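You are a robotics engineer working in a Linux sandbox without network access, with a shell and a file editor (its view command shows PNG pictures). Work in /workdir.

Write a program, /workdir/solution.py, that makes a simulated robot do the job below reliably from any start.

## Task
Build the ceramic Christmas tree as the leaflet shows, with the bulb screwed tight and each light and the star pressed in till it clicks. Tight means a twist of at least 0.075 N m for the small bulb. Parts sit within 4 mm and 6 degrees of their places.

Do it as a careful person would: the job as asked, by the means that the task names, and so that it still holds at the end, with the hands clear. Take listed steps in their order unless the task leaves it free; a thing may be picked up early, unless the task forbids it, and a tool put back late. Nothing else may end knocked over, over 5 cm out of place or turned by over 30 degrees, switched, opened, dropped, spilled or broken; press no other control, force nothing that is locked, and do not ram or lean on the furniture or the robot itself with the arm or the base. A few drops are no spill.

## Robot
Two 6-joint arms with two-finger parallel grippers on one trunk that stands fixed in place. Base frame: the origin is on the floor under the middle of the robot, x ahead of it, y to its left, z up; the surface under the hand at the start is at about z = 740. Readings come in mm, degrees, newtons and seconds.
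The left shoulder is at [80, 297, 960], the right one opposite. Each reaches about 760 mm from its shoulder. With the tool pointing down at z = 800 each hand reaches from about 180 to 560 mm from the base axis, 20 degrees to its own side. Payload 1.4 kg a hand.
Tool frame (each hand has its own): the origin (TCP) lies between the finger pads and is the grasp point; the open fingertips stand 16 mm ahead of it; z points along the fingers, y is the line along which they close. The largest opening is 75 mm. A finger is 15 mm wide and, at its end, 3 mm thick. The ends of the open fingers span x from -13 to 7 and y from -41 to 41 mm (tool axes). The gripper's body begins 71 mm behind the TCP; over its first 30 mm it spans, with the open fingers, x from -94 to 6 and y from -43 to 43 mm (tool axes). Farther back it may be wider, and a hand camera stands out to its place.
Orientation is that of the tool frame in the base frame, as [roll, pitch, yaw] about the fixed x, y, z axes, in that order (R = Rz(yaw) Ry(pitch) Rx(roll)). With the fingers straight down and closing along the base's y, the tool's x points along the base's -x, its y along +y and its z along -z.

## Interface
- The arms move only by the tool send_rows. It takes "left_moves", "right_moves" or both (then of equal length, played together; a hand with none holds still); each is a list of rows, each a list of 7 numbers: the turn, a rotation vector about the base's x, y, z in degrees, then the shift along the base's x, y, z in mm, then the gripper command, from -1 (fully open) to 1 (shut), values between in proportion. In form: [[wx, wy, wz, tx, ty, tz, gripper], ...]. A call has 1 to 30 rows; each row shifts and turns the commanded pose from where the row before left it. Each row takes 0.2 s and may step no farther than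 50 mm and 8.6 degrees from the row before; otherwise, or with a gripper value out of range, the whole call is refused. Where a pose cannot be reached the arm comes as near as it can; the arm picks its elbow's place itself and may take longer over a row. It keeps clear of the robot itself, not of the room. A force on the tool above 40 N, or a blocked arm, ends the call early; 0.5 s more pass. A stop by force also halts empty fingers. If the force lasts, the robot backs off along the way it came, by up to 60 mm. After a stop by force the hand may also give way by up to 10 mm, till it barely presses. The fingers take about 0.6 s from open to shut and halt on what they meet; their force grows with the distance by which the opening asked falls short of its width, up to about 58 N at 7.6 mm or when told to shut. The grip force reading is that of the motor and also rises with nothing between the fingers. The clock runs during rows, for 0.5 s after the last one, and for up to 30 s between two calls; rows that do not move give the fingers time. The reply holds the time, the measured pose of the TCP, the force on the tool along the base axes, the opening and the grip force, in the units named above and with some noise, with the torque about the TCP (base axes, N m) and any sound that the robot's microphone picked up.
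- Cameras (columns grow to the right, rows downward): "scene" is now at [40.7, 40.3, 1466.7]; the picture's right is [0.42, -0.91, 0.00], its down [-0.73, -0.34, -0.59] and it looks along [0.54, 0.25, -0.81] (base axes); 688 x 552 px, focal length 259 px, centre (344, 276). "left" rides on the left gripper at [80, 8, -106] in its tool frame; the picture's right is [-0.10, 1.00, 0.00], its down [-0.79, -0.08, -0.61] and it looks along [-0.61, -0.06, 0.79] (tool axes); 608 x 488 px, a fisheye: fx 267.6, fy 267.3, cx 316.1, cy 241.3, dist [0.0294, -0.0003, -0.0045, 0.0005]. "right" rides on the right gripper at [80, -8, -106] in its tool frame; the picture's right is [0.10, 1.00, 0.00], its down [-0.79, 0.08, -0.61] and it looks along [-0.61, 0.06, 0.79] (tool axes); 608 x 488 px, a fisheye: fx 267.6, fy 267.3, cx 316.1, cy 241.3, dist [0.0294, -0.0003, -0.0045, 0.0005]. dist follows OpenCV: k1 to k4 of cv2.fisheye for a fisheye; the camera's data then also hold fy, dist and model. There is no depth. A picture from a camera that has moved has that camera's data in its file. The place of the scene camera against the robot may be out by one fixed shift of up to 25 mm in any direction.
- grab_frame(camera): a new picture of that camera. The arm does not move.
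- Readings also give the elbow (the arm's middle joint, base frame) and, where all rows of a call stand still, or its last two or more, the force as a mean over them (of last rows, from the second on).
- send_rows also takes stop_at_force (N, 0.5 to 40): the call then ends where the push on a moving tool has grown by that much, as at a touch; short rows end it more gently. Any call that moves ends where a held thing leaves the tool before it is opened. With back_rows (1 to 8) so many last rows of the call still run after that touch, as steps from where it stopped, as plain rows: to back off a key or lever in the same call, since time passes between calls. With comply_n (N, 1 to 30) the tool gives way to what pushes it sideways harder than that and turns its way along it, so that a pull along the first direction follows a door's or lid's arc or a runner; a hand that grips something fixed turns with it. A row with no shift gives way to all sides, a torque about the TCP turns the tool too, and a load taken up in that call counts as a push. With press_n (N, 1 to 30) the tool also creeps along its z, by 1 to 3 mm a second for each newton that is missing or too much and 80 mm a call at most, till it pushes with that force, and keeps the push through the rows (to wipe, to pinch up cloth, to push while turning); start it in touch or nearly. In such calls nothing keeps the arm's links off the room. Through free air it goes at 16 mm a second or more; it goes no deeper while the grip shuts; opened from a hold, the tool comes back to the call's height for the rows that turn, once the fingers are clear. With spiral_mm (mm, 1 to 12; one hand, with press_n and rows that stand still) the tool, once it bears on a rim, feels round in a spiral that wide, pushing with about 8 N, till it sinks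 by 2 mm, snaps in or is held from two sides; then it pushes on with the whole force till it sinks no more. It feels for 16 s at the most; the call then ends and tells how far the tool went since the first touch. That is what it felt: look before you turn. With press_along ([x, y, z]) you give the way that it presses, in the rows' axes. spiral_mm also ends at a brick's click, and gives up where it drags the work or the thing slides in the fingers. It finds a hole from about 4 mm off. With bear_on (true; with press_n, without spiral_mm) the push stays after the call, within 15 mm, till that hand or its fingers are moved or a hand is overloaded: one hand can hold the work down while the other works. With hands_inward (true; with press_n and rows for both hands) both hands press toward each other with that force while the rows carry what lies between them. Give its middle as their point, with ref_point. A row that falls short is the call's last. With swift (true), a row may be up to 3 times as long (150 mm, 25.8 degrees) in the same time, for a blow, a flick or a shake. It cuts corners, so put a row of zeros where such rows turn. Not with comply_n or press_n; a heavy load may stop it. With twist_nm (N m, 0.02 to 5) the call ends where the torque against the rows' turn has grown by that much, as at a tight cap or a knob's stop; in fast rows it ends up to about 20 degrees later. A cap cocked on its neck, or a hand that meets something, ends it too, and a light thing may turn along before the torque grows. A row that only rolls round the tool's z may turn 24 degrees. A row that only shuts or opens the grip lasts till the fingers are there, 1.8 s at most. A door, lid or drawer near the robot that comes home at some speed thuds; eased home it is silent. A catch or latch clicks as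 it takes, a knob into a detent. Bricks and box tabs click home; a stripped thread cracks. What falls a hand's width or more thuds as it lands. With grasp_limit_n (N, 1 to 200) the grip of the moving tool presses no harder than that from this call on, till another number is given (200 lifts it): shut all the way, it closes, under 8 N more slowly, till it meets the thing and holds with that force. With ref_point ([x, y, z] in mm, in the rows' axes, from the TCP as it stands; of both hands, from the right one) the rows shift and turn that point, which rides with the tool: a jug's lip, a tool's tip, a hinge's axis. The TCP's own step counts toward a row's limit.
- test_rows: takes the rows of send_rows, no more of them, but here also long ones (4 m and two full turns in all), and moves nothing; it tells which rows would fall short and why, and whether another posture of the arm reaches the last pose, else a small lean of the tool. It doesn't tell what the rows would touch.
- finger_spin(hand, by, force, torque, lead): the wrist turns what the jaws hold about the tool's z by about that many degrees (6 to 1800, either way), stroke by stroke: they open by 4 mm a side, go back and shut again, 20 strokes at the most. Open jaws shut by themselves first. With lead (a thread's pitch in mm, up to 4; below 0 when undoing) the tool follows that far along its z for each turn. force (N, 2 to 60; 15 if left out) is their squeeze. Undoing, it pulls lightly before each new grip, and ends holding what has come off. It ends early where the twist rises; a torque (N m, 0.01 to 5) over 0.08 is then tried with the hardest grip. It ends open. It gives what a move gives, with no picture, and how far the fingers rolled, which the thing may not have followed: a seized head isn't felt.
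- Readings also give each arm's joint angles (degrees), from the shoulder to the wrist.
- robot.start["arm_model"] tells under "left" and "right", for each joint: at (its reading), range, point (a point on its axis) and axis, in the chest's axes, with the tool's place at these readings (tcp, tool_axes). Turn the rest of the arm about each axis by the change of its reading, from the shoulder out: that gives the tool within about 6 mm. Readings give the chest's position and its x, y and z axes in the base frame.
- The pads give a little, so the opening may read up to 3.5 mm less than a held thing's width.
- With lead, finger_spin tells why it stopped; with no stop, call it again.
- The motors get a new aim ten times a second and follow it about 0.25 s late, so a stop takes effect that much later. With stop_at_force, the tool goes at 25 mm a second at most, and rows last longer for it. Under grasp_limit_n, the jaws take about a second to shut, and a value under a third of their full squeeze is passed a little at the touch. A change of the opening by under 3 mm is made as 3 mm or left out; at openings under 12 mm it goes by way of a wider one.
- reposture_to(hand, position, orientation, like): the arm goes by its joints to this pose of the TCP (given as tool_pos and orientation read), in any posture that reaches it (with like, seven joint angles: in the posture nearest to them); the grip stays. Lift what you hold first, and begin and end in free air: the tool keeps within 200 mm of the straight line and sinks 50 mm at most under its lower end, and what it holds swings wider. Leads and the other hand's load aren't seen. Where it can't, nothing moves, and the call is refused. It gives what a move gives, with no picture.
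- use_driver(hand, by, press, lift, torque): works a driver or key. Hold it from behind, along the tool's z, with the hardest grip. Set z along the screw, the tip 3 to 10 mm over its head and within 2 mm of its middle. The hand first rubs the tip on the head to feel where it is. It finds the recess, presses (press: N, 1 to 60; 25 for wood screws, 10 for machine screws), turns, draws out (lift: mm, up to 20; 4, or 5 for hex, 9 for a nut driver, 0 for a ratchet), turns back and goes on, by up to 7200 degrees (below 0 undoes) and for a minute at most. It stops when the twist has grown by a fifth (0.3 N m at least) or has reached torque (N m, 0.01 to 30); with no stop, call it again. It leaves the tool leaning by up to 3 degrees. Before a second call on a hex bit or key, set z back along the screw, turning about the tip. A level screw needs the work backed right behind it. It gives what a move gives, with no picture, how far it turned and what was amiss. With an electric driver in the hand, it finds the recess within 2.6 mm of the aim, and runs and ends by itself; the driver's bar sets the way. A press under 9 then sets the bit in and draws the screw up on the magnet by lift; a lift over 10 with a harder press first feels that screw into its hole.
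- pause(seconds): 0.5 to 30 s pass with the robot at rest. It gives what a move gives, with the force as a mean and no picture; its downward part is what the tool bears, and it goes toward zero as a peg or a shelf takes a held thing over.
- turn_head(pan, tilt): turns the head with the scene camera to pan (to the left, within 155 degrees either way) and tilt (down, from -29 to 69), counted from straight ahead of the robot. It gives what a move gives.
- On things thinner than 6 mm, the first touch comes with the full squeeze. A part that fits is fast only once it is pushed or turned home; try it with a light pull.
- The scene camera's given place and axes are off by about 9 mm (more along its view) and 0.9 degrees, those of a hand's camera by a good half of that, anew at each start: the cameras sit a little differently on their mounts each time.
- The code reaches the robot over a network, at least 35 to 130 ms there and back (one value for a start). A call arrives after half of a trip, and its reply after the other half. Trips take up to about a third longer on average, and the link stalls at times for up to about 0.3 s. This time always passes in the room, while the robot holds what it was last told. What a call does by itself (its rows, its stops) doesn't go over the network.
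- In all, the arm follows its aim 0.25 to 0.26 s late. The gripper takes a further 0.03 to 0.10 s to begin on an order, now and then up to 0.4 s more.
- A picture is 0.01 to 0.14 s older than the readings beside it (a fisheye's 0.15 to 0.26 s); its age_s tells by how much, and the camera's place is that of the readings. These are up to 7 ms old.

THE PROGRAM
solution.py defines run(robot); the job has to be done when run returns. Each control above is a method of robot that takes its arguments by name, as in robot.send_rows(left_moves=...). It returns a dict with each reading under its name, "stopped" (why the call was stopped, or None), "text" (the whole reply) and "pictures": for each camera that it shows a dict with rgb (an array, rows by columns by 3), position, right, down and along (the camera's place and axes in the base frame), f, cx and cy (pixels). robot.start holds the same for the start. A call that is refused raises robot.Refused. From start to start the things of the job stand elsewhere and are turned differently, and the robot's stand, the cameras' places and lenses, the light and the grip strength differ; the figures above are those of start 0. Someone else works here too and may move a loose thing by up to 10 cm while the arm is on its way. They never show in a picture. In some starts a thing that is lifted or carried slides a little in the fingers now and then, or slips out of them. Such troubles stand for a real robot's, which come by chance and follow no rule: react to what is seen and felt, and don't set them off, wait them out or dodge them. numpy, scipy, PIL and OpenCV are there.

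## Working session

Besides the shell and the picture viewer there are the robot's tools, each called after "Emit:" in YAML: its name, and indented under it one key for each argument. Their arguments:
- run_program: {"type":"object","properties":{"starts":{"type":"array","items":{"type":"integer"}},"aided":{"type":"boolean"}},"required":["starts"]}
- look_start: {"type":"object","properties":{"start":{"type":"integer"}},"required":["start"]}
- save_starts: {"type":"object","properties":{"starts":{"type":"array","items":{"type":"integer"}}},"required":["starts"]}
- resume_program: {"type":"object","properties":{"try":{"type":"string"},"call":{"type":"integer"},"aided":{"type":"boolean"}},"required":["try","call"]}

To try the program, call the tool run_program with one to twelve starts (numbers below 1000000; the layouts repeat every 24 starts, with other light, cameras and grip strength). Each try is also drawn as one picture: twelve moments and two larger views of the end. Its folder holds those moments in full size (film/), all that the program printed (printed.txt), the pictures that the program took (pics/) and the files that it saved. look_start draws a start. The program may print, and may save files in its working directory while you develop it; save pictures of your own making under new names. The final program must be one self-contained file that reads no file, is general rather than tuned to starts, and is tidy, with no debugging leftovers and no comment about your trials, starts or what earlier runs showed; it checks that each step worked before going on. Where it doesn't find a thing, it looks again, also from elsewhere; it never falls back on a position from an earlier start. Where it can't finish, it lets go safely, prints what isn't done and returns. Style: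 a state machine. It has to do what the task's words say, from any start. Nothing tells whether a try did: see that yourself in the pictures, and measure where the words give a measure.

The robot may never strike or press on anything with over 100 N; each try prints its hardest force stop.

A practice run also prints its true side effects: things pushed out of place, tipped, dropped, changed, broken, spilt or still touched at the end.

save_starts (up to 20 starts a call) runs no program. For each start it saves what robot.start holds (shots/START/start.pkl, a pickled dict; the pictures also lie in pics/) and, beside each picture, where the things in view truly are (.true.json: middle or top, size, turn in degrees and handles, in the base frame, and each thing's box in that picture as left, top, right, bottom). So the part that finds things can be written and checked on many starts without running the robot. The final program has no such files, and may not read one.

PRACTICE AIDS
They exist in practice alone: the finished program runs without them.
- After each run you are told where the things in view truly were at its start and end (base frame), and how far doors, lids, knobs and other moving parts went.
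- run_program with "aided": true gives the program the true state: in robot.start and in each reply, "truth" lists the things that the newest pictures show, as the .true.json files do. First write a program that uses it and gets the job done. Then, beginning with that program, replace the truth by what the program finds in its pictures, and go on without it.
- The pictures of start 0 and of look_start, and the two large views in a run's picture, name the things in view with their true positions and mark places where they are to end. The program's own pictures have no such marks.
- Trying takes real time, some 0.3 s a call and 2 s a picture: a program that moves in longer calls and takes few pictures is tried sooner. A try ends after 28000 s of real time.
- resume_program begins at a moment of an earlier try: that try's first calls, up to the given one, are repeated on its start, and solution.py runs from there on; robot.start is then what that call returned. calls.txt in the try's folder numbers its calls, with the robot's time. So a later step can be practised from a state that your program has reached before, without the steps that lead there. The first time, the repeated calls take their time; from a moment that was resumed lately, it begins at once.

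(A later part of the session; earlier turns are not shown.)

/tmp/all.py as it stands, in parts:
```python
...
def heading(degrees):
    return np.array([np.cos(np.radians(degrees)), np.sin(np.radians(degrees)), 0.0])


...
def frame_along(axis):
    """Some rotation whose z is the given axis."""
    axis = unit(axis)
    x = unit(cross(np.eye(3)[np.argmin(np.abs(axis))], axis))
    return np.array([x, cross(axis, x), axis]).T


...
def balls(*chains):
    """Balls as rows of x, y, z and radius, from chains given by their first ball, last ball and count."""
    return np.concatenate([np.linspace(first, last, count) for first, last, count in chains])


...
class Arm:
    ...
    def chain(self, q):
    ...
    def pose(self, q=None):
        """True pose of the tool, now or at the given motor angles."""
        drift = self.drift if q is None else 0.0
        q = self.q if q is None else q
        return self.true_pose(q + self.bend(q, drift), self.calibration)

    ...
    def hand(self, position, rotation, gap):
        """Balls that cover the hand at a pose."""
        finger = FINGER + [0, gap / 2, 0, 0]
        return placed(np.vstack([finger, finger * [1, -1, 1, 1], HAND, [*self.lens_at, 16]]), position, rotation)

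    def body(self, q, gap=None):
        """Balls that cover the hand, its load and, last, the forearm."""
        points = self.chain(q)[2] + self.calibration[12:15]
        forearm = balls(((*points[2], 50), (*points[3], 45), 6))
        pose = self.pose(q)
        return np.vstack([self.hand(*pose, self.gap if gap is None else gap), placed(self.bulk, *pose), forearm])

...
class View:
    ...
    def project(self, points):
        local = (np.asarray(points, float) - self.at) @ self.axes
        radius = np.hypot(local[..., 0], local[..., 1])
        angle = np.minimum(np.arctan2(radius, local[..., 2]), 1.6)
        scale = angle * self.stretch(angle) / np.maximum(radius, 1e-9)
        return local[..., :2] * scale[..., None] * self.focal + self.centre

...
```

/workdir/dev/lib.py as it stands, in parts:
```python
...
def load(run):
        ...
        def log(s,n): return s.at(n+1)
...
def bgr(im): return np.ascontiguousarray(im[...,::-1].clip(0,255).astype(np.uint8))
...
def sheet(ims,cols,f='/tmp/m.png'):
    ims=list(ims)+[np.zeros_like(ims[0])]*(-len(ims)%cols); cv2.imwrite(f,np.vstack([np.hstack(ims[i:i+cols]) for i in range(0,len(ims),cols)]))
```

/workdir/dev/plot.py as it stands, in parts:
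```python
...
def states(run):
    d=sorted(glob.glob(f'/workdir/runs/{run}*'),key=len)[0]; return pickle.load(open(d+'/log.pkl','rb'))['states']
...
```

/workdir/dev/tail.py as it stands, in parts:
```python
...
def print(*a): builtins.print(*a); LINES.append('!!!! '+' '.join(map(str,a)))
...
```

```bash
cd /workdir; ls runs | tail -30; ls /tmp/*.pkl
```

```text
040_start130
040_start131
040_start132
041_start131
042_start131
043_start133
043_start134
043_start135
043_start136
043_start137
043_start138
043_start139
043_start140
043_start141
043_start142
043_start143
043_start144
044_start135
045_start145
045_start146
045_start147
045_start148
045_start150
045_start152
045_start157
045_start158
045_start159
045_start161
045_start164
045_start166
/tmp/O0.pkl
/tmp/O24.pkl
/tmp/OL0.pkl
/tmp/OL24.pkl
/tmp/OP0.pkl
/tmp/OP24.pkl
/tmp/ba.pkl
/tmp/looks.pkl
/tmp/looks2.pkl
/tmp/scene_026_start0.pkl
/tmp/scene_027_start1.pkl
/tmp/scene_027_start15.pkl
/tmp/scene_027_start2.pkl
/tmp/scene_027_start22.pkl
```

```bash
cd /workdir/runs; d=$(ls -d 045*147*); echo $d; sed -n '/== light/,$p' $d/log.txt | tail -90 | cut -c1-260
```

```text
045_start147
1018   jaws r 28.7 -> 28.6 (0 N) F [-0.8  0.   1.1]
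1019   descend r at [400.8 -55.  775.6] err [ 0.7  0.6 -0.3] F [-0.3 -0.8  2. ]
1020   jaws r 0 -> 10.6 (55 N) F [-0.3  1.5  3.1]
1021   lift r gap 10.6 F [ 0.3 -0.3 -1.2]
1022  take small tier [485.  142.2 957.9] left 37 25 53.6
1025   jaws l 53.6 -> 53.5 (0 N) F [-0.6  0.  -1.2]
1027   again small tier True [484.7 143.  958. ] d [-0.3  0.8  0.2] yaw 126.2 -0.3 [([484.0, 148.0, 926.0], 128.0, 0, [885.0, 967.0])]
1028   descend l at [481.3 140.5 967.1] err [ 0.2 -0.2 -2.4] F [ 2.  -1.   0.8]
1029   jaws l 0 -> 17.6 (55 N) F [-1.4 -0.2 -1.5]
1031   drive l [0. 0. 0.] 9 at [482.5 140.9 956.3] F [-2.  -1.3  7.5] [([482.0, 150.0, 926.0], 38.0, 1, [884.0, 969.0])]
1032   drive l [0. 0. 0.] 20 at [480.1 142.3 953.1] F [ 1.4 -2.2 20. ] [([482.0, 149.0, 926.0], 38.0, 0, [885.0, 967.0])]
1035   offset miss [ -3.2   1.5 -15.5] mouth [446.3 117.1 907. ]  w [-0.9  1.6  2.6] 0.93 | d [-2.5 -2.   1.5] 1.00 | b [-0.4  0.4 -1.7] 1.00 | b [ 0.8  0.4 -0.2] 0.67
1036   descend r at [436.1 108.8 938.3] err [ 1.4 -0.3 -0.2] F [ 1.  -0.2  1. ]
1038   offset miss [ 0.1  1.2 -4.7] mouth [446.3 117.1 906.5]  w [-0.1  0.  -0.5] 0.88 | d [-2.1 -1.3  0.9] 1.00 | b [ 0.  -0.   0.3] 1.00 | b [ 0.6  1.2 -1.3] 0.64
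1039   descend r at [436.1 108.8 937.3] err [ 0.6 -0.5  0.5] F [ 1.1 -0.2  0.3]
1041   offset miss [ 0.4  0.1 -3.4] mouth [446.9 116.5 907.5]  w [ 0.6 -0.6  1. ] 0.97 | d [-1.9 -1.6  1.3] 1.00 | b [-0.   0.  -0.1] 1.00 | b [1.3 0.2 0. ] 0.63
1042   drive r [ 0.   0.1 -9.4] 3 at [445.4 114.7 900.5] F [ 0.4 -0.6  3.3] []
1043   depth 4.8 ['w [ 0.1 -0.1  0.5] 1.00']
1044    TEXT heard: snap
1044   drive r [  0.3   0.3 -13.4] 16 at [440.  112.6 885. ] F [ 4.9  4.7 16.9] []
1045   drive r [  0.3   0.3 -13.4] 0 at [445.4 115.6 896.5] F [ 0.  -0.2  0. ] []
1046   jaws r 26 -> 25.6 (0 N) F [-0.1 -0.7 -0.2]
1048   drive l [0. 0. 0.] 0 at [483.3 140.  957.5] F [-2.4 -0.3 -0.4] [([482.0, 150.0, 926.0], 38.0, 0, [885.0, 967.0])]
1049   jaws l 53.6 -> 53.6 (0 N) F [-1.7  0.3 -0.7]
1050 == choose t 2000.2 real 3795
1050 == star t 2000.2 real 3795
1050  take star [512.5 -80.9 783.9] right 88 55 40
1051   jaws r 50 -> 49.6 (0 N) F [ 0.8  0.2 -0.7]
1053   again star True [516.1 -81.2 783.9] d [ 3.6 -0.3  0. ] yaw 88.9 0.9 []
1054   jaws r 40 -> 39.6 (0 N) F [0.6 1.  0.2]
1055   descend r at [515.9 -89.4 789.6] err [ 0.7  0.3 -0.4] F [0.1 0.  1.7]
1056   jaws r 0 -> 7.4 (55 N) F [-0.7 -0.8  1.7]
1057   lift r gap 7.4 F [ 0.8  1.2 -0.4]
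1058   jaws l 75 -> 74.6 (0 N) F [ 0.2 -0.1 -0.3]
1062   offset miss [-5.6 -1.9 -8.2] mouth [485.5 142.8 966.3]  g [ 0.8 -0.2  1.2] 0.72 | g [-4.9 -2.3 -2.9] 0.46 | y [-0.6  0.3 -0.9] 0.78 | y [5.6 2.8 2.8] 0.83
1063   descend r at [ 473.7  132.7 1015. ] err [ 0.8  1.  -2.9] F [0.8 2.2 0.3]
1065   offset miss [ 0.4 -0.5 -5.2] mouth [484.8 142.  962.7]  g [-0.7 -0.8 -3.5] 0.65 | g [-5.3 -2.2 -3.8] 0.46 | y [-0.  -0.  -0.1] 0.78 | y [ 3.6  3.1 -1.7] 0.79
1066   drive r [  0.3  -0.4 -11.2] 3 at [478.3 136.4 957. ] F [1.7 1.9 1. ] []
1067   depth 6.4 ['g [0.4 0.3 2.1] 0.73']
1068    TEXT heard: snap
1068   drive r [  0.6  -0.2 -15.2] 16 at [473.4 133.5 945.7] F [ 1.7  3.1 15.3] []
1069   drive r [  0.6  -0.2 -15.2] 0 at [480.3 138.  958. ] F [-1.1 -1.7 -2.2] []
1070   jaws r 30 -> 30.4 (0 N) F [ 1.1  1.4 -0.1]
1071 == choose t 2032.8 real 3866
1071 == inspect t 2032.8 real 3866
!!!! inspect: a pose lies out of the right arm's reach
1071 == recover t 2032.8 real 3866
1072   jaws r 75 -> 75.0 (0 N) F [-0.4 -0.6 -0.2]
1074   jaws l 75 -> 74.6 (0 N) F [0.7 0.3 0. ]
1078   reset r [ 0.  -0.4  0.3  0.1 -0.2 -0.3]
1080   reset l [ 0.2  0.1 -0.4  0.7  0.5  0.4]
1080 == survey t 2053.0 real 3880
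1102   again small tier 0 [484.7 143.  958. ] d [0. 0. 0.] yaw 36.2 0.0 [([481.0, 148.0, 926.0], 37.0, 0, [885.0, 967.0])]
1102   again small tier 0 [484.7 143.  958. ] d [0. 0. 0.] yaw 36.2 0.0 [([481.0, 148.0, 926.0], 37.0, 0, [885.0, 967.0])]
1102   again small tier True [495.8 152.9 958.6] d [11.1  9.9  0.6] yaw 13.2 -23.0 [([481.0, 148.0, 926.0], 37.0, 0, [885.0, 967.0])]
1102 == choose t 2090.8 real 3925
1102 == inspect t 2090.8 real 3925
!!!! inspect: a pose lies out of the right arm's reach
1102 == recover t 2090.8 real 3925
1103   jaws r 75 -> 75.0 (0 N) F [ 0.8 -0.3 -0.4]
1105   jaws l 75 -> 74.6 (0 N) F [ 1.6 -0.5 -0.2]
1108   reset r [ 0.1  0.  -0.2 -0.3 -0.2  0.4]
1110   reset l [ 0.  -0.1  0.1 -0.6  0.  -0.4]
1110 == survey t 2102.4 real 3932
1132   again small tier True [478.8 134.1 961.2] d [-17.  -18.8   2.6] yaw 34.9 21.7 [([481.0, 148.0, 926.0], 37.0, 0, [885.0, 967.0])]
1132 == choose t 2139.1 real 3976
1132 == inspect t 2139.1 real 3976
!!!! inspect: a pose lies out of the right arm's reach
1132 == recover t 2139.1 real 3976
1133   jaws r 75 -> 75.0 (0 N) F [ 0.1 -0.9  0.2]
1135   jaws l 75 -> 74.6 (0 N) F [0.8 0.3 1.7]
1138   reset r [-0.  -0.2  0.1 -0.4 -0.2  0.5]
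1140   reset l [-0.1 -0.1  0.  -0.4  0.2 -0. ]
1140 == survey t 2150.0 real 3983
1162   again small tier True [481.1 135.5 960.4] d [ 2.2  1.4 -0.8] yaw 35.0 0.1 [([481.0, 148.0, 926.0], 37.0, 0, [885.0, 967.0])]
1162 == choose t 2185.3 real 4028
1162 == inspect t 2185.3 real 4028
!!!! inspect: a pose lies out of the right arm's reach
1162 == recover t 2185.3 real 4028
1163   jaws r 75 -> 75.0 (0 N) F [0.3 0.3 0.5]
1165   jaws l 75 -> 74.6 (0 N) F [ 0.7 -0.4 -0.2]
1168   reset r [ 0.  -0.1 -0.  -0.4 -0.4  0.6]
1170   reset l [ 0.1 -0.1  0.1 -0.5 -0.3  0.4]
1170 == survey t 2196.0 real 4037
1192   again small tier True [480.7 132.1 961.4] d [-0.4 -3.4  1. ] yaw 40.8 5.8 [([481.0, 148.0, 926.0], 37.0, 0, [885.0, 967.0])]
1192 == choose t 2232.4 real 4082
1192 == inspect t 2232.4 real 4082
!!!! inspect: a pose lies out of the right arm's reach
1192 == recover t 2232.4 real 4082
1192 end recover real 4082 {'send_rows': (848, 3284), 'grab_frame': (319, 522), 'reposture_to': (19, 12), 'finger_spin': (6, 121)}
```

```bash
cd /workdir/runs; for d in 045*; do echo "$d: tries $(grep -c ' depth ' $d/log.txt) failed $(grep ' depth ' $d/log.txt | awk '$3<2.4' | wc -l) looks $(grep -c 'offset miss' $d/log.txt)"; done; grep -h ' depth ' 045*/log.txt | awk '{print $3}' | sort -n | tr '\n' ' '; echo; grep -B2 -A4 -E ' depth (-|0|1|2\.[0-3])' 045*/log.txt | cut -c10-200 | head -90
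```

```text
045_start145: tries 18 failed 2 looks 60
045_start146: tries 16 failed 0 looks 50
045_start147: tries 18 failed 1 looks 74
045_start148: tries 1 failed 0 looks 6
045_start150: tries 16 failed 0 looks 63
045_start152: tries 16 failed 0 looks 58
045_start157: tries 0 failed 0 looks 0
045_start158: tries 11 failed 0 looks 29
045_start159: tries 0 failed 0 looks 0
045_start161: tries 2 failed 0 looks 7
045_start164: tries 4 failed 0 looks 13
045_start166: tries 0 failed 0 looks 0
1.5 2.1 2.2 2.6 2.6 2.7 2.8 2.8 2.9 2.9 3.0 3.1 3.1 3.1 3.1 3.2 3.2 3.2 3.2 3.3 3.4 3.4 3.4 3.5 3.5 3.5 3.5 3.5 3.6 3.7 3.7 3.9 3.9 3.9 4.0 4.1 4.1 4.1 4.2 4.2 4.2 4.2 4.2 4.2 4.2 4.2 4.3 4.3 4.3 4.3 4.3 4.4 4.4 4.4 4.4 4.4 4.4 4.5 4.5 4.5 4.5 4.5 4.6 4.6 4.6 4.6 4.7 4.7 4.7 4.7 4.7 4.7 4.7 4.7 4.7 4.7 4.8 4.8 4.8 4.8 4.8 4.9 4.9 4.9 4.9 4.9 4.9 4.9 5.0 5.0 5.0 5.0 5.0 5.1 5.2 5.3 5.3 5.3 5.3 5.3 5.4 6.4 
145/log.txt- 286   offset miss [ 1.3 -0.3 -3.5] mouth [400.7 137.5 797.8]  w [0.1 0.1 0.5] 0.85 | d [-2.1 -0.6  0.1] 1.00 | r [-0.  -0.  -0.2] 0.99 | r [ 1.5  0.8 -0.7] 0.92
145/log.txt- 287   drive r [ 0.9  0.6 -9.5] 3 at [399.3 135.9 792.7] F [-0.3 -0.9  5.5] [([399.0, 131.0, 816.0], -172.0, 3, [795.0, 836.0])]
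145/log.txt: 288   depth 2.1 ['w [-1.1  0.6 -0.5] 0.99']
145/log.txt- 289   drive r [ 0.9  0.6 -9.5] 0 at [399.8 136.6 793.8] F [-2.8 -2.9  3.6] [([399.0, 131.0, 815.0], -172.0, 3, [795.0, 836.0])]
145/log.txt- 290   descend r at [392.  126.1 832.6] err [-0.9  0.1 -0.2] F [-0.4 -0.6  1.9]
145/log.txt- 292   offset miss [ 2.4  0.1 -3.4] mouth [400.1 138.1 798.4]  w [-0.6  0.6  0.6] 0.85 | d [-2.  -0.  -0.7] 1.00 | r [-0.  -0.  -0.1] 0.97 | r [ 1.   0.2 -0. ] 0.92
145/log.txt- 293   descend r at [391.9 127.4 833. ] err [0.3 0.4 0.3] F [-0.3 -0.6  2.1]

145/log.txt- 301   offset miss [ 0.1  0.3 -2.8] mouth [399.  138.7 797.9]  w [-0.2  0.1 -0.1] 0.84 | d [-0.9 -0.3  0.1] 1.00 | r [-0.  -0.  -0.1] 0.94 | r [ 1.   0.6 -0.5] 0.92
145/log.txt- 302   drive r [-0.4  0.  -8.8] 3 at [397.1 137.2 793.6] F [-0.7 -1.7  3.4] [([399.0, 131.0, 816.0], -172.0, 3, [796.0, 837.0])]
145/log.txt: 303   depth 1.5 ['w [-0.9  0.6 -0.3] 1.00']
145/log.txt- 304   drive r [-0.4  0.  -8.8] 0 at [398.1 137.8 794.2] F [-2.9 -3.   3.2] [([399.0, 131.0, 816.0], -172.0, 3, [796.0, 836.0])]
145/log.txt- 305   descend r at [390.8 127.8 832.5] err [ 0.3 -0.2  0.2] F [ 0.8 -0.3  1.4]
145/log.txt- 307   offset miss [ 0.9  0.6 -4.6] mouth [398.9 138.8 797.6]  w [-0.2  0.  -0.3] 0.90 | d [-0.7 -0.3  0.2] 1.00 | r [0.  0.  0.1] 0.97 | r [ 1.   0.9 -1. ] 0.92
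145/log.txt- 308   drive r [ -0.    0.9 -10.6] 3 at [397.6 137.1 791.4] F [-0.6 -1.5  3.7] [([399.0, 131.0, 814.0], -173.0, 3, [794.0, 835.0])]

147/log.txt- 249   offset miss [ 0.2 -0.5 -3.8] mouth [408.5  87.4 798.2]  w [ 0.7 -0.8  0.2] 0.92 | d [ 0.5 -0.5  0.6] 1.00 | r [0.  0.  0.1] 0.89 | r [-3.  -1.1  1.7] 0.57
147/log.txt- 250   drive r [ 0.2 -0.5 -9.8] 3 at [411.3  89.2 792.2] F [-1.3 -1.6  4.2] [([411.0, 93.0, 815.0], -99.0, 2, [795.0, 836.0])]
147/log.txt: 251   depth 2.2 ['w [-0.2 -0.1 -1.7] 1.00']
147/log.txt- 252   drive r [ 0.2 -0.5 -9.8] 0 at [411.4  90.1 793.3] F [-1.3 -0.8  2.8] [([411.0, 93.0, 815.0], -99.0, 2, [795.0, 836.0])]
147/log.txt- 253   descend r at [402.9  82.8 829.1] err [ 0.1 -0.4  0.5] F [-0.1  0.4 -0.3]
147/log.txt- 255   offset miss [ 0.7 -0.  -4.3] mouth [408.8  87.1 798.3]  w [ 0.3 -0.3  0.1] 0.94 | d [-0.3 -0.2  0.2] 1.00 | r [0. 0. 0.] 0.95 | r [-2.6 -1.   1.5] 0.60
147/log.txt- 256   drive r [  0.3   0.2 -10.3] 3 at [410.3  89.4 791. ] F [ 0.7 -0.4  3. ] [([411.0, 93.0, 814.0], -98.0, 3, [794.0, 835.0])]
```

```bash
cd /workdir/runs; grep -B5 -A1 -E '!!!!.*(left the|leaves|slip|no longer|lost)' 04[035]*/log.txt | cut -c1-230 | head -120
```

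```text
045_start145/log.txt- 500   again red light True [406.6 -34.6 764.2] d [0.8 3.8 0. ] yaw -53.3 -0.4 [([408.0, -43.0, 765.0], -143.0, 90, [758.0, 772.0])]
045_start145/log.txt- 501   jaws r 28.7 -> 28.4 (0 N) F [-1.1 -0.5  1.1]
045_start145/log.txt- 502   descend r at [412.1 -41.9 775.1] err [ 1.6 -0.2  0.9] F [-1.8 -2.3  4.1]
045_start145/log.txt- 503   jaws r 0 -> 10.1 (53 N) F [ 2.  -1.5  3.8]
045_start145/log.txt- 504   lift FAILED 
045_start145/log.txt:!!!! light: the right arm was stopped: stopped in row 6 (right hand): the held thing left the tool; the commanded pose is now the measured one
045_start145/log.txt- 504 == recover t 1034.4 real 1513
--
045_start145/log.txt- 736   descend r at [397.3 -93.  774.8] err [-0.6 -0.6 -0.2] F [-0.3 -1.1  0. ]
045_start145/log.txt- 737   jaws r 0 -> 10.4 (53 N) F [ 0.5 -0.4 -0.2]
045_start145/log.txt- 738   lift r gap 10.4 F [-0.2 -0.1 -1.3]
045_start145/log.txt- 739  take middle tier [453.1 207.3 893.2] left 35 25 69.0
045_start145/log.txt- 740    TEXT heard: thud
045_start145/log.txt:!!!! light: the right arm was stopped: stopped in row 7 (right hand): the held thing left the tool; the commanded pose is now the measured one
045_start145/log.txt- 740 == recover t 1440.7 real 2222
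--
045_start145/log.txt- 775   descend r at [ 394.8 -200.7  757.2] err [-0.1 -0.9  0.9] F [-0.4  1.1  6.1]
045_start145/log.txt- 776   jaws r 0 -> 10.4 (53 N) F [-1.3  0.5  6. ]
045_start145/log.txt- 777   lift r gap 10.4 F [ 0.1  0.9 -0.5]
045_start145/log.txt- 778  take middle tier [451.7 207.1 893.5] left 35 25 69.0
045_start145/log.txt- 779    TEXT heard: thud
045_start145/log.txt:!!!! light: the right arm was stopped: stopped in row 7 (right hand): the held thing left the tool; the commanded pose is now the measured one
045_start145/log.txt- 779 == recover t 1514.6 real 2335
--
045_start146/log.txt- 229  take large tier [573.9 467.2 803.7] left 18 20 75
045_start146/log.txt- 231   again large tier True [574.9 467.7 806.3] d [1.1 0.5 2.6] yaw 9.7 -0.5 [([564.0, 472.0, 776.0], -49.0, 0, [740.0, 812.0])]
045_start146/log.txt- 232   descend l at [571.7 466.7 815.7] err [-0.6 -1.5  0.4] F [-1.6 -0.6 -0.3]
045_start146/log.txt- 233   jaws l 0 -> 48.8 (56 N) F [1.  0.3 3.2]
045_start146/log.txt- 234   lift FAILED 
045_start146/log.txt:!!!! stack: the left arm was stopped: stopped in row 6 (left hand): the held thing left the tool; the commanded pose is now the measured one
045_start146/log.txt- 234 == recover t 591.7 real 660
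--
045_start146/log.txt- 571   again middle tier True [379.5 620.8 799. ] d [ 0.5 -0.8 -0.8] yaw 33.6 0.0 [([376.0, 618.0, 773.0], -38.0, 0, [740.0, 806.0])]
045_start146/log.txt- 572   descend l at [377.1 618.3 808.4] err [0.2 0.6 0.1] F [-0.7  0.2  0.9]
045_start146/log.txt- 573   jaws l 0 -> 33.3 (57 N) F [-2.6 -3.7  2.9]
045_start146/log.txt- 574   lift l gap 33.3 F [ 0.   0.7 -2.4]
045_start146/log.txt- 575   stand FAILED 
045_start146/log.txt:!!!! stack: the left arm was stopped: stopped in row 6 (left hand): the held thing left the tool; the commanded pose is now the measured one
045_start146/log.txt- 575 == recover t 1185.9 real 1689
--
045_start146/log.txt- 699   descend l at [464.6 188.4 901.1] err [-0.1 -0.5 -0.1] F [-0.7  0.   0. ]
045_start146/log.txt- 700   jaws l 0 -> 32.6 (56 N) F [-0.7 -1.6  5.8]
045_start146/log.txt- 702   drive l [0. 0. 0.] 9 at [470.  189.5 893.1] F [-0.4 -0.7  5. ] [([457.0, 195.0, 866.0], 158.0, 0, [833.0, 899.0])]
045_start146/log.txt- 703   drive l [0. 0. 0.] 20 at [468.  190.9 891. ] F [-2.6 -0.3 19.3] [([457.0, 195.0, 866.0], 158.0, 0, [833.0, 899.0])]
045_start146/log.txt- 704    TEXT heard: thud, thud
045_start146/log.txt:!!!! light: the right arm was stopped: stopped in row 11 (right hand): the held thing left the tool; the commanded pose is now the measured one
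045_start146/log.txt- 704 == recover t 1438.4 real 2108
--
045_start146/log.txt- 793   again yellow light True [410.7 -91.5 764.2] d [-0.7 -1.8  0. ] yaw -59.8 -0.7 [([410.0, -89.0, 765.0], -149.0, 90, [758.0, 772.0])]
045_start146/log.txt- 794   jaws r 28.7 -> 28.6 (0 N) F [-1.3 -0.1  0.7]
045_start146/log.txt- 795   descend r at [415.4 -99.4 775.1] err [-0.1 -0.6  1.7] F [ 0.3 -0.8  3.8]
045_start146/log.txt- 796   jaws r 0 -> 10.5 (56 N) F [-2.1  0.6  3.1]
045_start146/log.txt- 797   lift r gap 10.5 F [ 2.5  0.4 -0.8]
045_start146/log.txt:!!!! light: the right arm was stopped: stopped in row 14 (right hand): the held thing left the tool; the commanded pose is now the measured one
045_start146/log.txt- 798 == recover t 1620.2 real 2467
--
045_start146/log.txt-1219   descend r at [ 466.7  184.7 1012.6] err [-1.5  0.3 -1.3] F [2.6 2.3 0.7]
045_start146/log.txt-1221   offset FAILED ['g [-0.4 -0.8 -2.7] 0.65', 'g [-2.7 -1.9 -2.4] 0.38', 'y [-0.  -0.1 -0.4] 0.88', 'y [ 0.2  1.8 -3. ] 0.83']
045_start146/log.txt-!!!! star: the star and its place are not seen well enough
045_start146/log.txt-1221 == recover t None real 4597
045_start146/log.txt-1222   lift r gap 7.5 F [-1.6 -1.9 -0.9]
045_start146/log.txt:!!!! recover: the right arm was stopped: stopped in row 16 (right hand): the held thing left the tool; the commanded pose is now the measured one
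045_start146/log.txt-1223 == recover t 2469.6 real 4608
--
045_start158/log.txt- 554   descend r at [408.8 -99.8 775.1] err [-0.3  0.6  0.8] F [-0.3 -1.   3.5]
045_start158/log.txt- 555   jaws r 0 -> 10.4 (59 N) F [-1.8 -0.7  4. ]
045_start158/log.txt- 556   lift r gap 10.4 F [ 0.3  0.  -0.7]
045_start158/log.txt- 558  take middle tier [439.3 226.  893.3] left 36 25 69.0
045_start158/log.txt- 559    TEXT heard: thud
045_start158/log.txt:!!!! light: the right arm was stopped: stopped in row 15 (right hand): the held thing left the tool; the commanded pose is now the measured one
045_start158/log.txt- 559 == recover t 1208.1 real 1817
```

```bash
cd /workdir/runs; grep -h '!!!!' 04[035]*/log.txt | cut -c1-150 | sort | uniq -c | sort -rn; grep -h TEXT 045*/log.txt | cut -c13-110 | sed 's/[0-9.-]\+/N/g' | sort | uniq -c | sort -rn | head -30
```

```text
     13 !!!! star: no loose star is to be seen
     10 !!!! plan: there is no place for the tree that both arms reach
      9 !!!! recover: there is no place to lay the bulb
      6 !!!! recover: the right arm was stopped: out of reach
      6 !!!! light: the right arm was stopped: out of reach
      6 !!!! clear: the red light lies otherwise than was thought
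      5 !!!! inspect: a pose lies out of the right arm's reach
      3 !!!! star: the star and its place are not seen well enough
      3 !!!! set_bulb: the bulb and its place are not seen well enough
      3 !!!! clear: the yellow light lies otherwise than was thought
      3 !!!! clear: the blue light lies otherwise than was thought
      2 !!!! tighten: the bulb does not come tight
      2 !!!! stack: the left arm was stopped: stopped in row 6 (left hand): the held thing left the tool; the commanded pose is now the measured one
      2 !!!! light: the yellow light lies otherwise than was thought
      2 !!!! light: the yellow light and its place are not seen well enough
      2 !!!! light: the right arm was stopped: stopped in row 7 (right hand): the held thing left the tool; the commanded pose is now the measured one
      2 !!!! light: the left arm was stopped: stopped in row 1 (left hand): the force on the tool passed its limit at 40 N (the readings are from after the st
      2 !!!! light: the left arm was stopped: out of reach
      2 !!!! clear: the red light lies farther off than was thought
      1 !!!! star: the star lies otherwise than was thought
      1 !!!! star: the star is not where it was
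      1 !!!! star: a pose lies out of the right arm's reach
      1 !!!! stack: the left arm was stopped: stopped in row 1 (left hand): the force on the tool passed its limit at 40 N (the readings are from after the st
      1 !!!! shift: the base is not where it was
      1 !!!! recover: there is no place to lay the yellow light
      1 !!!! recover: the right arm was stopped: stopped in row 3 (right hand): the force on the tool passed its limit at 56 N (the readings are from after th
      1 !!!! recover: the right arm was stopped: stopped in row 3 (right hand): the force on the tool passed its limit at 54 N (the readings are from after th
      1 !!!! recover: the right arm was stopped: stopped in row 3 (right hand): the force on the tool passed its limit at 50 N (the readings are from after th
      1 !!!! recover: the right arm was stopped: stopped in row 16 (right hand): the held thing left the tool; the commanded pose is now the measured one
      1 !!!! recover: the left arm was stopped: out of reach
      1 !!!! light: the yellow light is not where it was
      1 !!!! light: the yellow light does not find its way in
      1 !!!! light: the right arm was stopped: stopped in row 6 (right hand): the held thing left the tool; the commanded pose is now the measured one
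      1 !!!! light: the right arm was stopped: stopped in row 24 (right hand): the force on the tool passed its limit at 46 N (the readings are from after the
      1 !!!! light: the right arm was stopped: stopped in row 15 (right hand): the held thing left the tool; the commanded pose is now the measured one
      1 !!!! light: the right arm was stopped: stopped in row 14 (right hand): the held thing left the tool; the commanded pose is now the measured one
      1 !!!! light: the right arm was stopped: stopped in row 11 (right hand): the held thing left the tool; the commanded pose is now the measured one
      1 !!!! light: the red light lies otherwise than was thought
      1 !!!! light: the red light is not well in the fingers
      1 !!!! light: the red light does not find its way in
      1 !!!! light: the red light and its place are not seen well enough
      1 !!!! clear: the yellow light lies elsewhere
      1 !!!! clear: the red light is not where it was
      1 !!!! clear: the blue light lies farther off than was thought
      1 !!!! clear: the blue light is not where it was
      1 !!!! clear: the blue light is not well in the fingers
      1 !!!! clear: a pose lies out of the left arm's reach
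     90  heard: snap
     27  fingers rolled: N | strokes: N | stopped: the twist at the wrist rose to the torque asked for
     27  fingers rolled: N | strokes: N
      6  right hand out of reach, approached as far as the arm can: row N (row N: the arm would meet the r
      5  right hand out of reach, approached as far as the arm can: row N (row N: the arm would meet the o
      3  the left forearm leant on something, up to N N
      3  heard: thud
      2  left hand out of reach, approached as far as the arm can: row N (row N: the arm would meet the ot
      1  the right forearm leant on something, up to N N
      1  right hand out of reach, approached as far as the arm can: row N (row N: the arm would meet the
      1  left hand out of reach, approached as far as the arm can: row N (row N: the arm would meet the 
      1  heard: thud, thud
```

```bash
cd /workdir/runs; grep -B4 -A3 'leant' 04*/log.txt | cut -c1-330; grep -h -i -A3 'side eff' 045*/*.txt | head -20; ls 045_start146
```

```text
045_start146/log.txt- 657    TEXT right hand out of reach, approached as far as the arm can: row 1 (row 1: the arm would meet the other arm; short by 13.0 mm and 1.0 degrees)
045_start146/log.txt-!!!! recover: the right arm was stopped: out of reach
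045_start146/log.txt- 657 == recover t 1334.9 real 1943
045_start146/log.txt- 658   jaws r 75 -> 75.0 (0 N) F [-1.7 -2.7  0.3]
045_start146/log.txt: 660    TEXT the right forearm leant on something, up to 5 N
045_start146/log.txt- 660   jaws l 75 -> 75.0 (0 N) F [3.  0.2 0.8]
045_start146/log.txt- 663   reset r [-0.  -0.3  0.4 -0.5 -0.3  0.7]
045_start146/log.txt- 665   reset l [-0.1 -0.2  0.1  0.1  0.4  0.6]
--
045_start146/log.txt- 932  take yellow light [313.7 225.  745.9] left 36 25 28.7
045_start146/log.txt- 933    TEXT left hand out of reach, approached as far as the arm can: row 16 (row 16: the arm would meet the other arm; short by 9.0 mm and 3.0 degrees)
045_start146/log.txt-!!!! light: the left arm was stopped: out of reach
045_start146/log.txt- 933 == recover t 1889.0 real 3166
045_start146/log.txt: 934    TEXT the left forearm leant on something, up to 10 N
045_start146/log.txt- 934   jaws r 75 -> 74.6 (0 N) F [ 2.3 -2.8 -0.2]
045_start146/log.txt: 935    TEXT the left forearm leant on something, up to 6 N
045_start146/log.txt- 936   jaws l 75 -> 75.0 (0 N) F [-0.2  0.7  0.8]
045_start146/log.txt- 937    TEXT left hand out of reach, approached as far as the arm can: row 1 (row 1: the arm would meet the other arm; short by 11.0 mm and 1.0 degrees)
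045_start146/log.txt-!!!! recover: the left arm was stopped: out of reach
045_start146/log.txt- 937 == recover t 1893.6 real 3173
045_start146/log.txt- 938   jaws r 75 -> 75.0 (0 N) F [-1.2 -2.9 -2.9]
045_start146/log.txt- 940   jaws l 75 -> 75.0 (0 N) F [ 0.5  0.8 -0.3]
045_start146/log.txt: 941    TEXT the left forearm leant on something, up to 4 N
045_start146/log.txt- 944   reset r [ 0.1 -0.   0.   0.4 -0.1 -0.4]
045_start146/log.txt- 946   reset l [-0.1  0.2 -0.3  0.3 -0.5 -0.7]
045_start146/log.txt- 946 == survey t 1911.1 real 3193
calls.txt
film
film.png
log.pkl
log.txt
pics
printed.txt
solution.py
```

```bash
cd /workdir/runs; grep -n -E 'would meet' 045*/log.txt | cut -c1-200; sed -n '925,940p' 045_start146/calls.txt | cut -c1-200; sed -n '/ 64[0-9] /,/ 660 /p' 045_start146/log.txt | cut -c1-200 | tail -32; ls 045_start146/film
```

```text
045_start146/log.txt:458: 655    TEXT right hand out of reach, approached as far as the arm can: row 14 (row 14: the arm would meet the other arm; short by 4.0 mm and 2.0 degrees)
045_start146/log.txt:462: 657    TEXT right hand out of reach, approached as far as the arm can: row 1 (row 1: the arm would meet the other arm; short by 13.0 mm and 1.0 degrees)
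045_start146/log.txt:640: 933    TEXT left hand out of reach, approached as far as the arm can: row 16 (row 16: the arm would meet the other arm; short by 9.0 mm and 3.0 degrees)
045_start146/log.txt:647: 937    TEXT left hand out of reach, approached as far as the arm can: row 1 (row 1: the arm would meet the other arm; short by 11.0 mm and 1.0 degrees)
045_start158/log.txt:488: 689    TEXT left hand out of reach, approached as far as the arm can: row 6 (row 6: the arm would meet the other arm; short by 6.0 mm and 0.0 degrees)
045_start158/log.txt:493: 691    TEXT right hand out of reach, approached as far as the arm can: row 1 (row 1: the arm would meet the other arm; short by 6.0 mm and 0.0 degrees)
045_start158/log.txt:497: 693    TEXT right hand out of reach, approached as far as the arm can: row 1 (row 1: the arm would meet the other arm; short by 12.0 mm and 0.0 degrees)
045_start158/log.txt:501: 695    TEXT right hand out of reach, approached as far as the arm can: row 1 (row 1: the arm would meet the other arm; short by 12.0 mm and 0.0 degrees)
045_start158/log.txt:505: 697    TEXT right hand out of reach, approached as far as the arm can: row 1 (row 1: the arm would meet the other arm; short by 11.0 mm and 0.0 degrees)
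045_start161/log.txt:196: 293    TEXT right hand out of reach, approached as far as the arm can: row 1 (row 1: the arm would meet the robot's body; short by 18.0 mm and 3.0 degrees)
045_start164/log.txt:197: 303    TEXT right hand out of reach, approached as far as the arm can: row 9 (row 9: the arm would meet the robot's body; short by 5.0 mm and 0.0 degrees)
045_start164/log.txt:212: 337    TEXT right hand out of reach, approached as far as the arm can: row 7 (row 7: the arm would meet the robot's body; short by 5.0 mm and 0.0 degrees)
045_start164/log.txt:227: 371    TEXT right hand out of reach, approached as far as the arm can: row 9 (row 9: the arm would meet the robot's body; short by 5.0 mm and 0.0 degrees)
045_start164/log.txt:242: 403    TEXT right hand out of reach, approached as far as the arm can: row 9 (row 9: the arm would meet the robot's body; short by 5.0 mm and 0.0 degrees)
045_start164/log.txt:257: 437    TEXT right hand out of reach, approached as far as the arm can: row 9 (row 9: the arm would meet the robot's body; short by 5.0 mm and 0.0 degrees)
925 1872.1 s grab_frame
926 1874.8 s send_rows
927 1877.1 s send_rows
928 1878.2 s send_rows
929 1879.8 s send_rows
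930 1881.3 s send_rows
931 1882.5 s send_rows
932 1884.0 s send_rows
933 1889.0 s send_rows
934 1890.2 s send_rows
935 1891.7 s send_rows
936 1892.8 s send_rows
937 1893.6 s send_rows
938 1894.5 s send_rows
939 1895.9 s send_rows
940 1896.8 s send_rows
 641   offset miss [ -0.6   3.5 -18.2] mouth [425.5 140.1 855.6]  w [-2.6  2.5  1.2] 0.97 | d [-2.5 -0.7 -0.1] 1.00 | y [-0.1  0.2  0.4] 0.90 | y [ 0.5  0.6 -0.7] 0.70
 642   descend r at [416.8 128.9 888.6] err [0.7 0.  1.5] F [ 0.1 -0.8  1.2]
 644   offset miss [ 0.5  0.6 -5.5] mouth [425.5 140.1 855.6]  w [-0.1  0.1  0.1] 0.89 | d [-0.6 -0.9  0.9] 1.00 | y [0. 0. 0.] 0.89 | y [ 0.4  0.8 -0.9] 0.68
 645   drive r [ -0.4   0.5 -11.5] 3 at [424.3 138.  848.4] F [-2.8 -1.9  6.3] [([420.0, 140.0, 871.0], -148.0, 2, [851.0, 892.0])]
 646   depth 4.9 ['w [-0.7  0.5 -0.3] 0.92']
 647    TEXT heard: snap
 647   drive r [ -0.2   0.8 -15.5] 16 at [420.2 134.1 835.7] F [ 1.1  1.3 14.6] [([420.0, 141.0, 866.0], -148.0, 1, [846.0, 886.0])]
 648   drive r [ -0.2   0.8 -15.5] 0 at [424.6 139.3 844.9] F [-3.2 -4.5  3.2] [([420.0, 141.0, 866.0], -148.0, 1, [846.0, 886.0])]
 649   jaws r 26 -> 26.4 (0 N) F [ 0.1  0.5 -0.2]
 651   drive l [0. 0. 0.] 0 at [468.1 189.7 892.5] F [-2.2 -0.3 -0.9] [([458.0, 187.0, 866.0], -129.0, 0, [833.0, 899.0])]
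 652   jaws l 69 -> 69.4 (0 N) F [-1.6 -0.3 -0.7]
 653 == choose t 1328.3 real 1936
 653 == light t 1328.3 real 1936
 653  take yellow light [456.1 -91.4 764.2] right 98 -25 28.7
 654   jaws r 50 -> 50.3 (0 N) F [-0.2 -0.4 -0.3]
 655    TEXT right hand out of reach, approached as far as the arm can: row 14 (row 14: the arm would meet the other arm; short by 4.0 mm and 2.0 degrees)
!!!! light: the right arm was stopped: out of reach
 655 == recover t 1333.0 real 1941
 656   jaws r 75 -> 75.0 (0 N) F [-2.4 -1.6  0.1]
 657    TEXT right hand out of reach, approached as far as the arm can: row 1 (row 1: the arm would meet the other arm; short by 13.0 mm and 1.0 degrees)
!!!! recover: the right arm was stopped: out of reach
 657 == recover t 1334.9 real 1943
 658   jaws r 75 -> 75.0 (0 N) F [-1.7 -2.7  0.3]
 660    TEXT the right forearm leant on something, up to 5 N
00_0s.png
01_65s.png
02_131s.png
03_215s.png
04_335s.png
05_607s.png
06_930s.png
07_1153s.png
08_1423s.png
09_1757s.png
10_2166s.png
11_2621s.png
```

```bash
cd /workdir/dev; cat > t.py <<'E'
from plot import *
for run,ns in (('045_start146',(655,656,657,658,660,933,934,937)),('045_start158',range(600,900))):
    S=states(run)
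    for n in ns:
        if n in S and S[n][0]=='recover':
            b=pickle.loads(S[n][1]); L,R=b.left,b.right
            bl,br=L.body(L.q),R.body(R.q)
            D=cdist(bl[:,:3],br[:,:3])-bl[:,3:]-br[:,3]; i,j=np.unravel_index(D.argmin(),D.shape)
            print(run,n,'min',D.min().round(),i-len(bl),bl[i].round(),j-len(br),br[j].round())
            print('   L',L.chain(L.q)[2][1:5].round().tolist(),L.pose()[0].round(),L.q.round()); print('   R',R.chain(R.q)[2][1:5].round().tolist(),R.pose()[0].round(),R.q.round())
E
python3 t.py
```

```text
045_start146 655 min 57.0 -24 [ 470.  141. 1042.   14.] -15 [ 403.   45. 1064.   48.]
   L [[79.0, 296.0, 960.0], [178.0, 274.0, 1204.0], [422.0, 222.0, 1170.0], [484.0, 209.0, 1114.0]] [467. 193. 933.] [ 12.  22.  89.  49.  79. -23.]
   R [[74.0, -286.0, 960.0], [232.0, -137.0, 1110.0], [413.0, 34.0, 1067.0], [444.0, 64.0, 995.0]] [449. -38. 840.] [ 43.  55.  58.  64. 105. -45.]
045_start146 657 min 56.0 -24 [ 471.  141. 1042.   14.] -15 [ 403.   47. 1064.   48.]
   L [[79.0, 296.0, 960.0], [179.0, 274.0, 1204.0], [423.0, 222.0, 1170.0], [484.0, 209.0, 1114.0]] [467. 193. 933.] [ 12.  23.  89.  49.  78. -23.]
   R [[74.0, -286.0, 960.0], [233.0, -136.0, 1108.0], [413.0, 36.0, 1068.0], [443.0, 64.0, 995.0]] [449. -40. 841.] [ 44.  56.  57.  65. 106. -45.]
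045_start146 933 min 46.0 -17 [ 308.  206. 1014.   45.] -20 [ 365.  119. 1029.   14.]
   L [[79.0, 293.0, 960.0], [102.0, 285.0, 1223.0], [297.0, 216.0, 1078.0], [349.0, 198.0, 1015.0]] [326. 217. 837.] [ 19.   5. 133.  28. 104.  42.]
   R [[73.0, -285.0, 960.0], [150.0, -191.0, 1195.0], [297.0, -13.0, 1095.0], [350.0, 51.0, 1083.0]] [407. 111. 916.] [ 50.  27. 100.  -0.  90.  -3.]
045_start146 937 min 45.0 -32 [354. 174. 904.  10.] -135 [385. 130. 923.   2.]
   L [[79.0, 293.0, 960.0], [102.0, 285.0, 1223.0], [297.0, 217.0, 1078.0], [351.0, 198.0, 1016.0]] [331. 216. 838.] [ 19.   5. 133.  27. 104.  42.]
   R [[73.0, -285.0, 960.0], [145.0, -199.0, 1199.0], [300.0, -15.0, 1125.0], [353.0, 48.0, 1109.0]] [407.  99. 937.] [50. 25. 96.  9. 91. -4.]
045_start158 689 min 37.0 -5 [ 373.  246. 1027.   49.] -90 [ 363.  160. 1020.    1.]
   L [[80.0, 297.0, 960.0], [328.0, 256.0, 1041.0], [567.0, 218.0, 972.0], [641.0, 206.0, 934.0]] [651. 112. 773.] [  9.  72.  47.  26.  52. -36.]
   R [[71.0, -284.0, 960.0], [143.0, -179.0, 1191.0], [276.0, 12.0, 1094.0], [324.0, 81.0, 1087.0]] [383. 147. 915.] [55. 29. 98. -4. 90. -0.]
045_start158 691 min 29.0 -5 [ 373.  246. 1027.   49.] -90 [ 343.  174. 1021.    1.]
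   L [[80.0, 297.0, 960.0], [328.0, 256.0, 1041.0], [568.0, 218.0, 972.0], [641.0, 206.0, 934.0]] [651. 112. 773.] [  9.  72.  47.  26.  52. -36.]
   R [[71.0, -284.0, 960.0], [143.0, -180.0, 1192.0], [276.0, 11.0, 1095.0], [324.0, 80.0, 1088.0]] [382. 146. 916.] [55. 28. 98. -3. 90. -0.]
045_start158 693 min 28.0 -5 [ 373.  246. 1027.   49.] -90 [ 343.  174. 1021.    1.]
   L [[80.0, 297.0, 960.0], [328.0, 256.0, 1040.0], [568.0, 218.0, 972.0], [641.0, 206.0, 934.0]] [651. 112. 773.] [  9.  72.  47.  26.  52. -36.]
   R [[71.0, -284.0, 960.0], [143.0, -180.0, 1192.0], [276.0, 12.0, 1096.0], [324.0, 80.0, 1089.0]] [382. 146. 916.] [55. 29. 98. -3. 90. -0.]
045_start158 695 min 28.0 -5 [ 373.  246. 1027.   49.] -90 [ 343.  174. 1022.    1.]
   L [[80.0, 297.0, 960.0], [328.0, 256.0, 1040.0], [568.0, 218.0, 972.0], [642.0, 206.0, 934.0]] [651. 112. 773.] [  9.  72.  47.  26.  52. -36.]
   R [[71.0, -284.0, 960.0], [143.0, -180.0, 1192.0], [276.0, 11.0, 1096.0], [324.0, 80.0, 1089.0]] [382. 146. 916.] [55. 28. 98. -3. 90. -0.]
045_start158 697 min 28.0 -5 [ 373.  246. 1027.   49.] -90 [ 343.  174. 1022.    1.]
   L [[80.0, 297.0, 960.0], [328.0, 256.0, 1040.0], [568.0, 218.0, 972.0], [641.0, 206.0, 934.0]] [651. 112. 773.] [  9.  72.  47.  26.  52. -36.]
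   R [[71.0, -284.0, 960.0], [143.0, -180.0, 1192.0], [276.0, 11.0, 1096.0], [324.0, 80.0, 1089.0]] [382. 146. 916.] [55. 28. 98. -3. 90. -0.]
```

```bash
cd /workdir/dev; python3 -c "
import cv2,numpy as np
ims=[cv2.imread('/workdir/runs/045_start146/film/'+f) for f in ('06_930s.png','08_1423s.png')]
print([i.shape for i in ims]); cv2.imwrite('/tmp/m.png',np.hstack(ims))"
```

```text
[(400, 640, 3), (400, 640, 3)]
```

View /tmp/m.png

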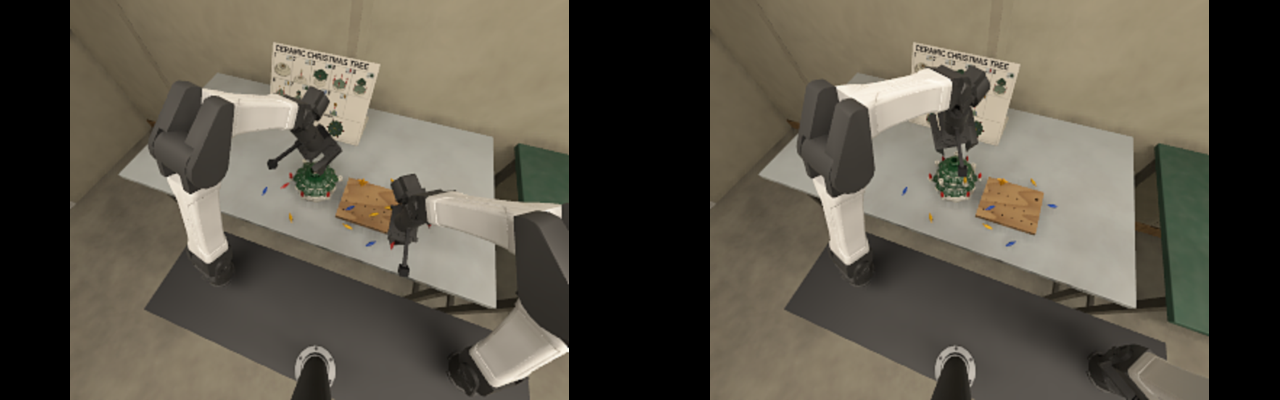

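```bash
cd /workdir/dev; cat > t.py <<'E'
from plot import *
b,V,S=load('045_start147')
ims=[]
ns=[e['n'] for e in V.entries]
import re
offs=[int(l.split()[0]) for l in open('/workdir/runs/045_start147/log.txt') if 'offset miss' in l]
for n in (offs[1],offs[-1]):
    i=ns.index(n+1); near,far=V[i-1],V[i]
    for v,o in ((far,near),(near,far)):
        a=o.arm; q=o.bent
        gap=10 if a is b.right else 75
        body=a.hand(o.tool_at,o.tool_axes,gap); pts=a.chain(q)[2]+a.calibration[12:15]
        body=np.vstack([body,balls(((*pts[2],50),(*pts[3],45),6))])
        im=bgr(v.rgb*1.6); im=cv2.resize(im,None,fx=1.4,fy=1.4)
        for x in body:
            if x[3]>9:
                d=np.linalg.norm(x[:3]-v.at); ring=x[:3]+x[3]*np.array([heading(a) for a in range(0,360,15)])@frame_along(x[:3]-v.at).T
                cv2.polylines(im,[(v.project(ring)*1.4).astype(np.int32)],True,(0,255,255),1)
        ims.append(im[::-1,::-1])
sheet(ims,2)
E
python3 t.py
```

```text
(no output)
```

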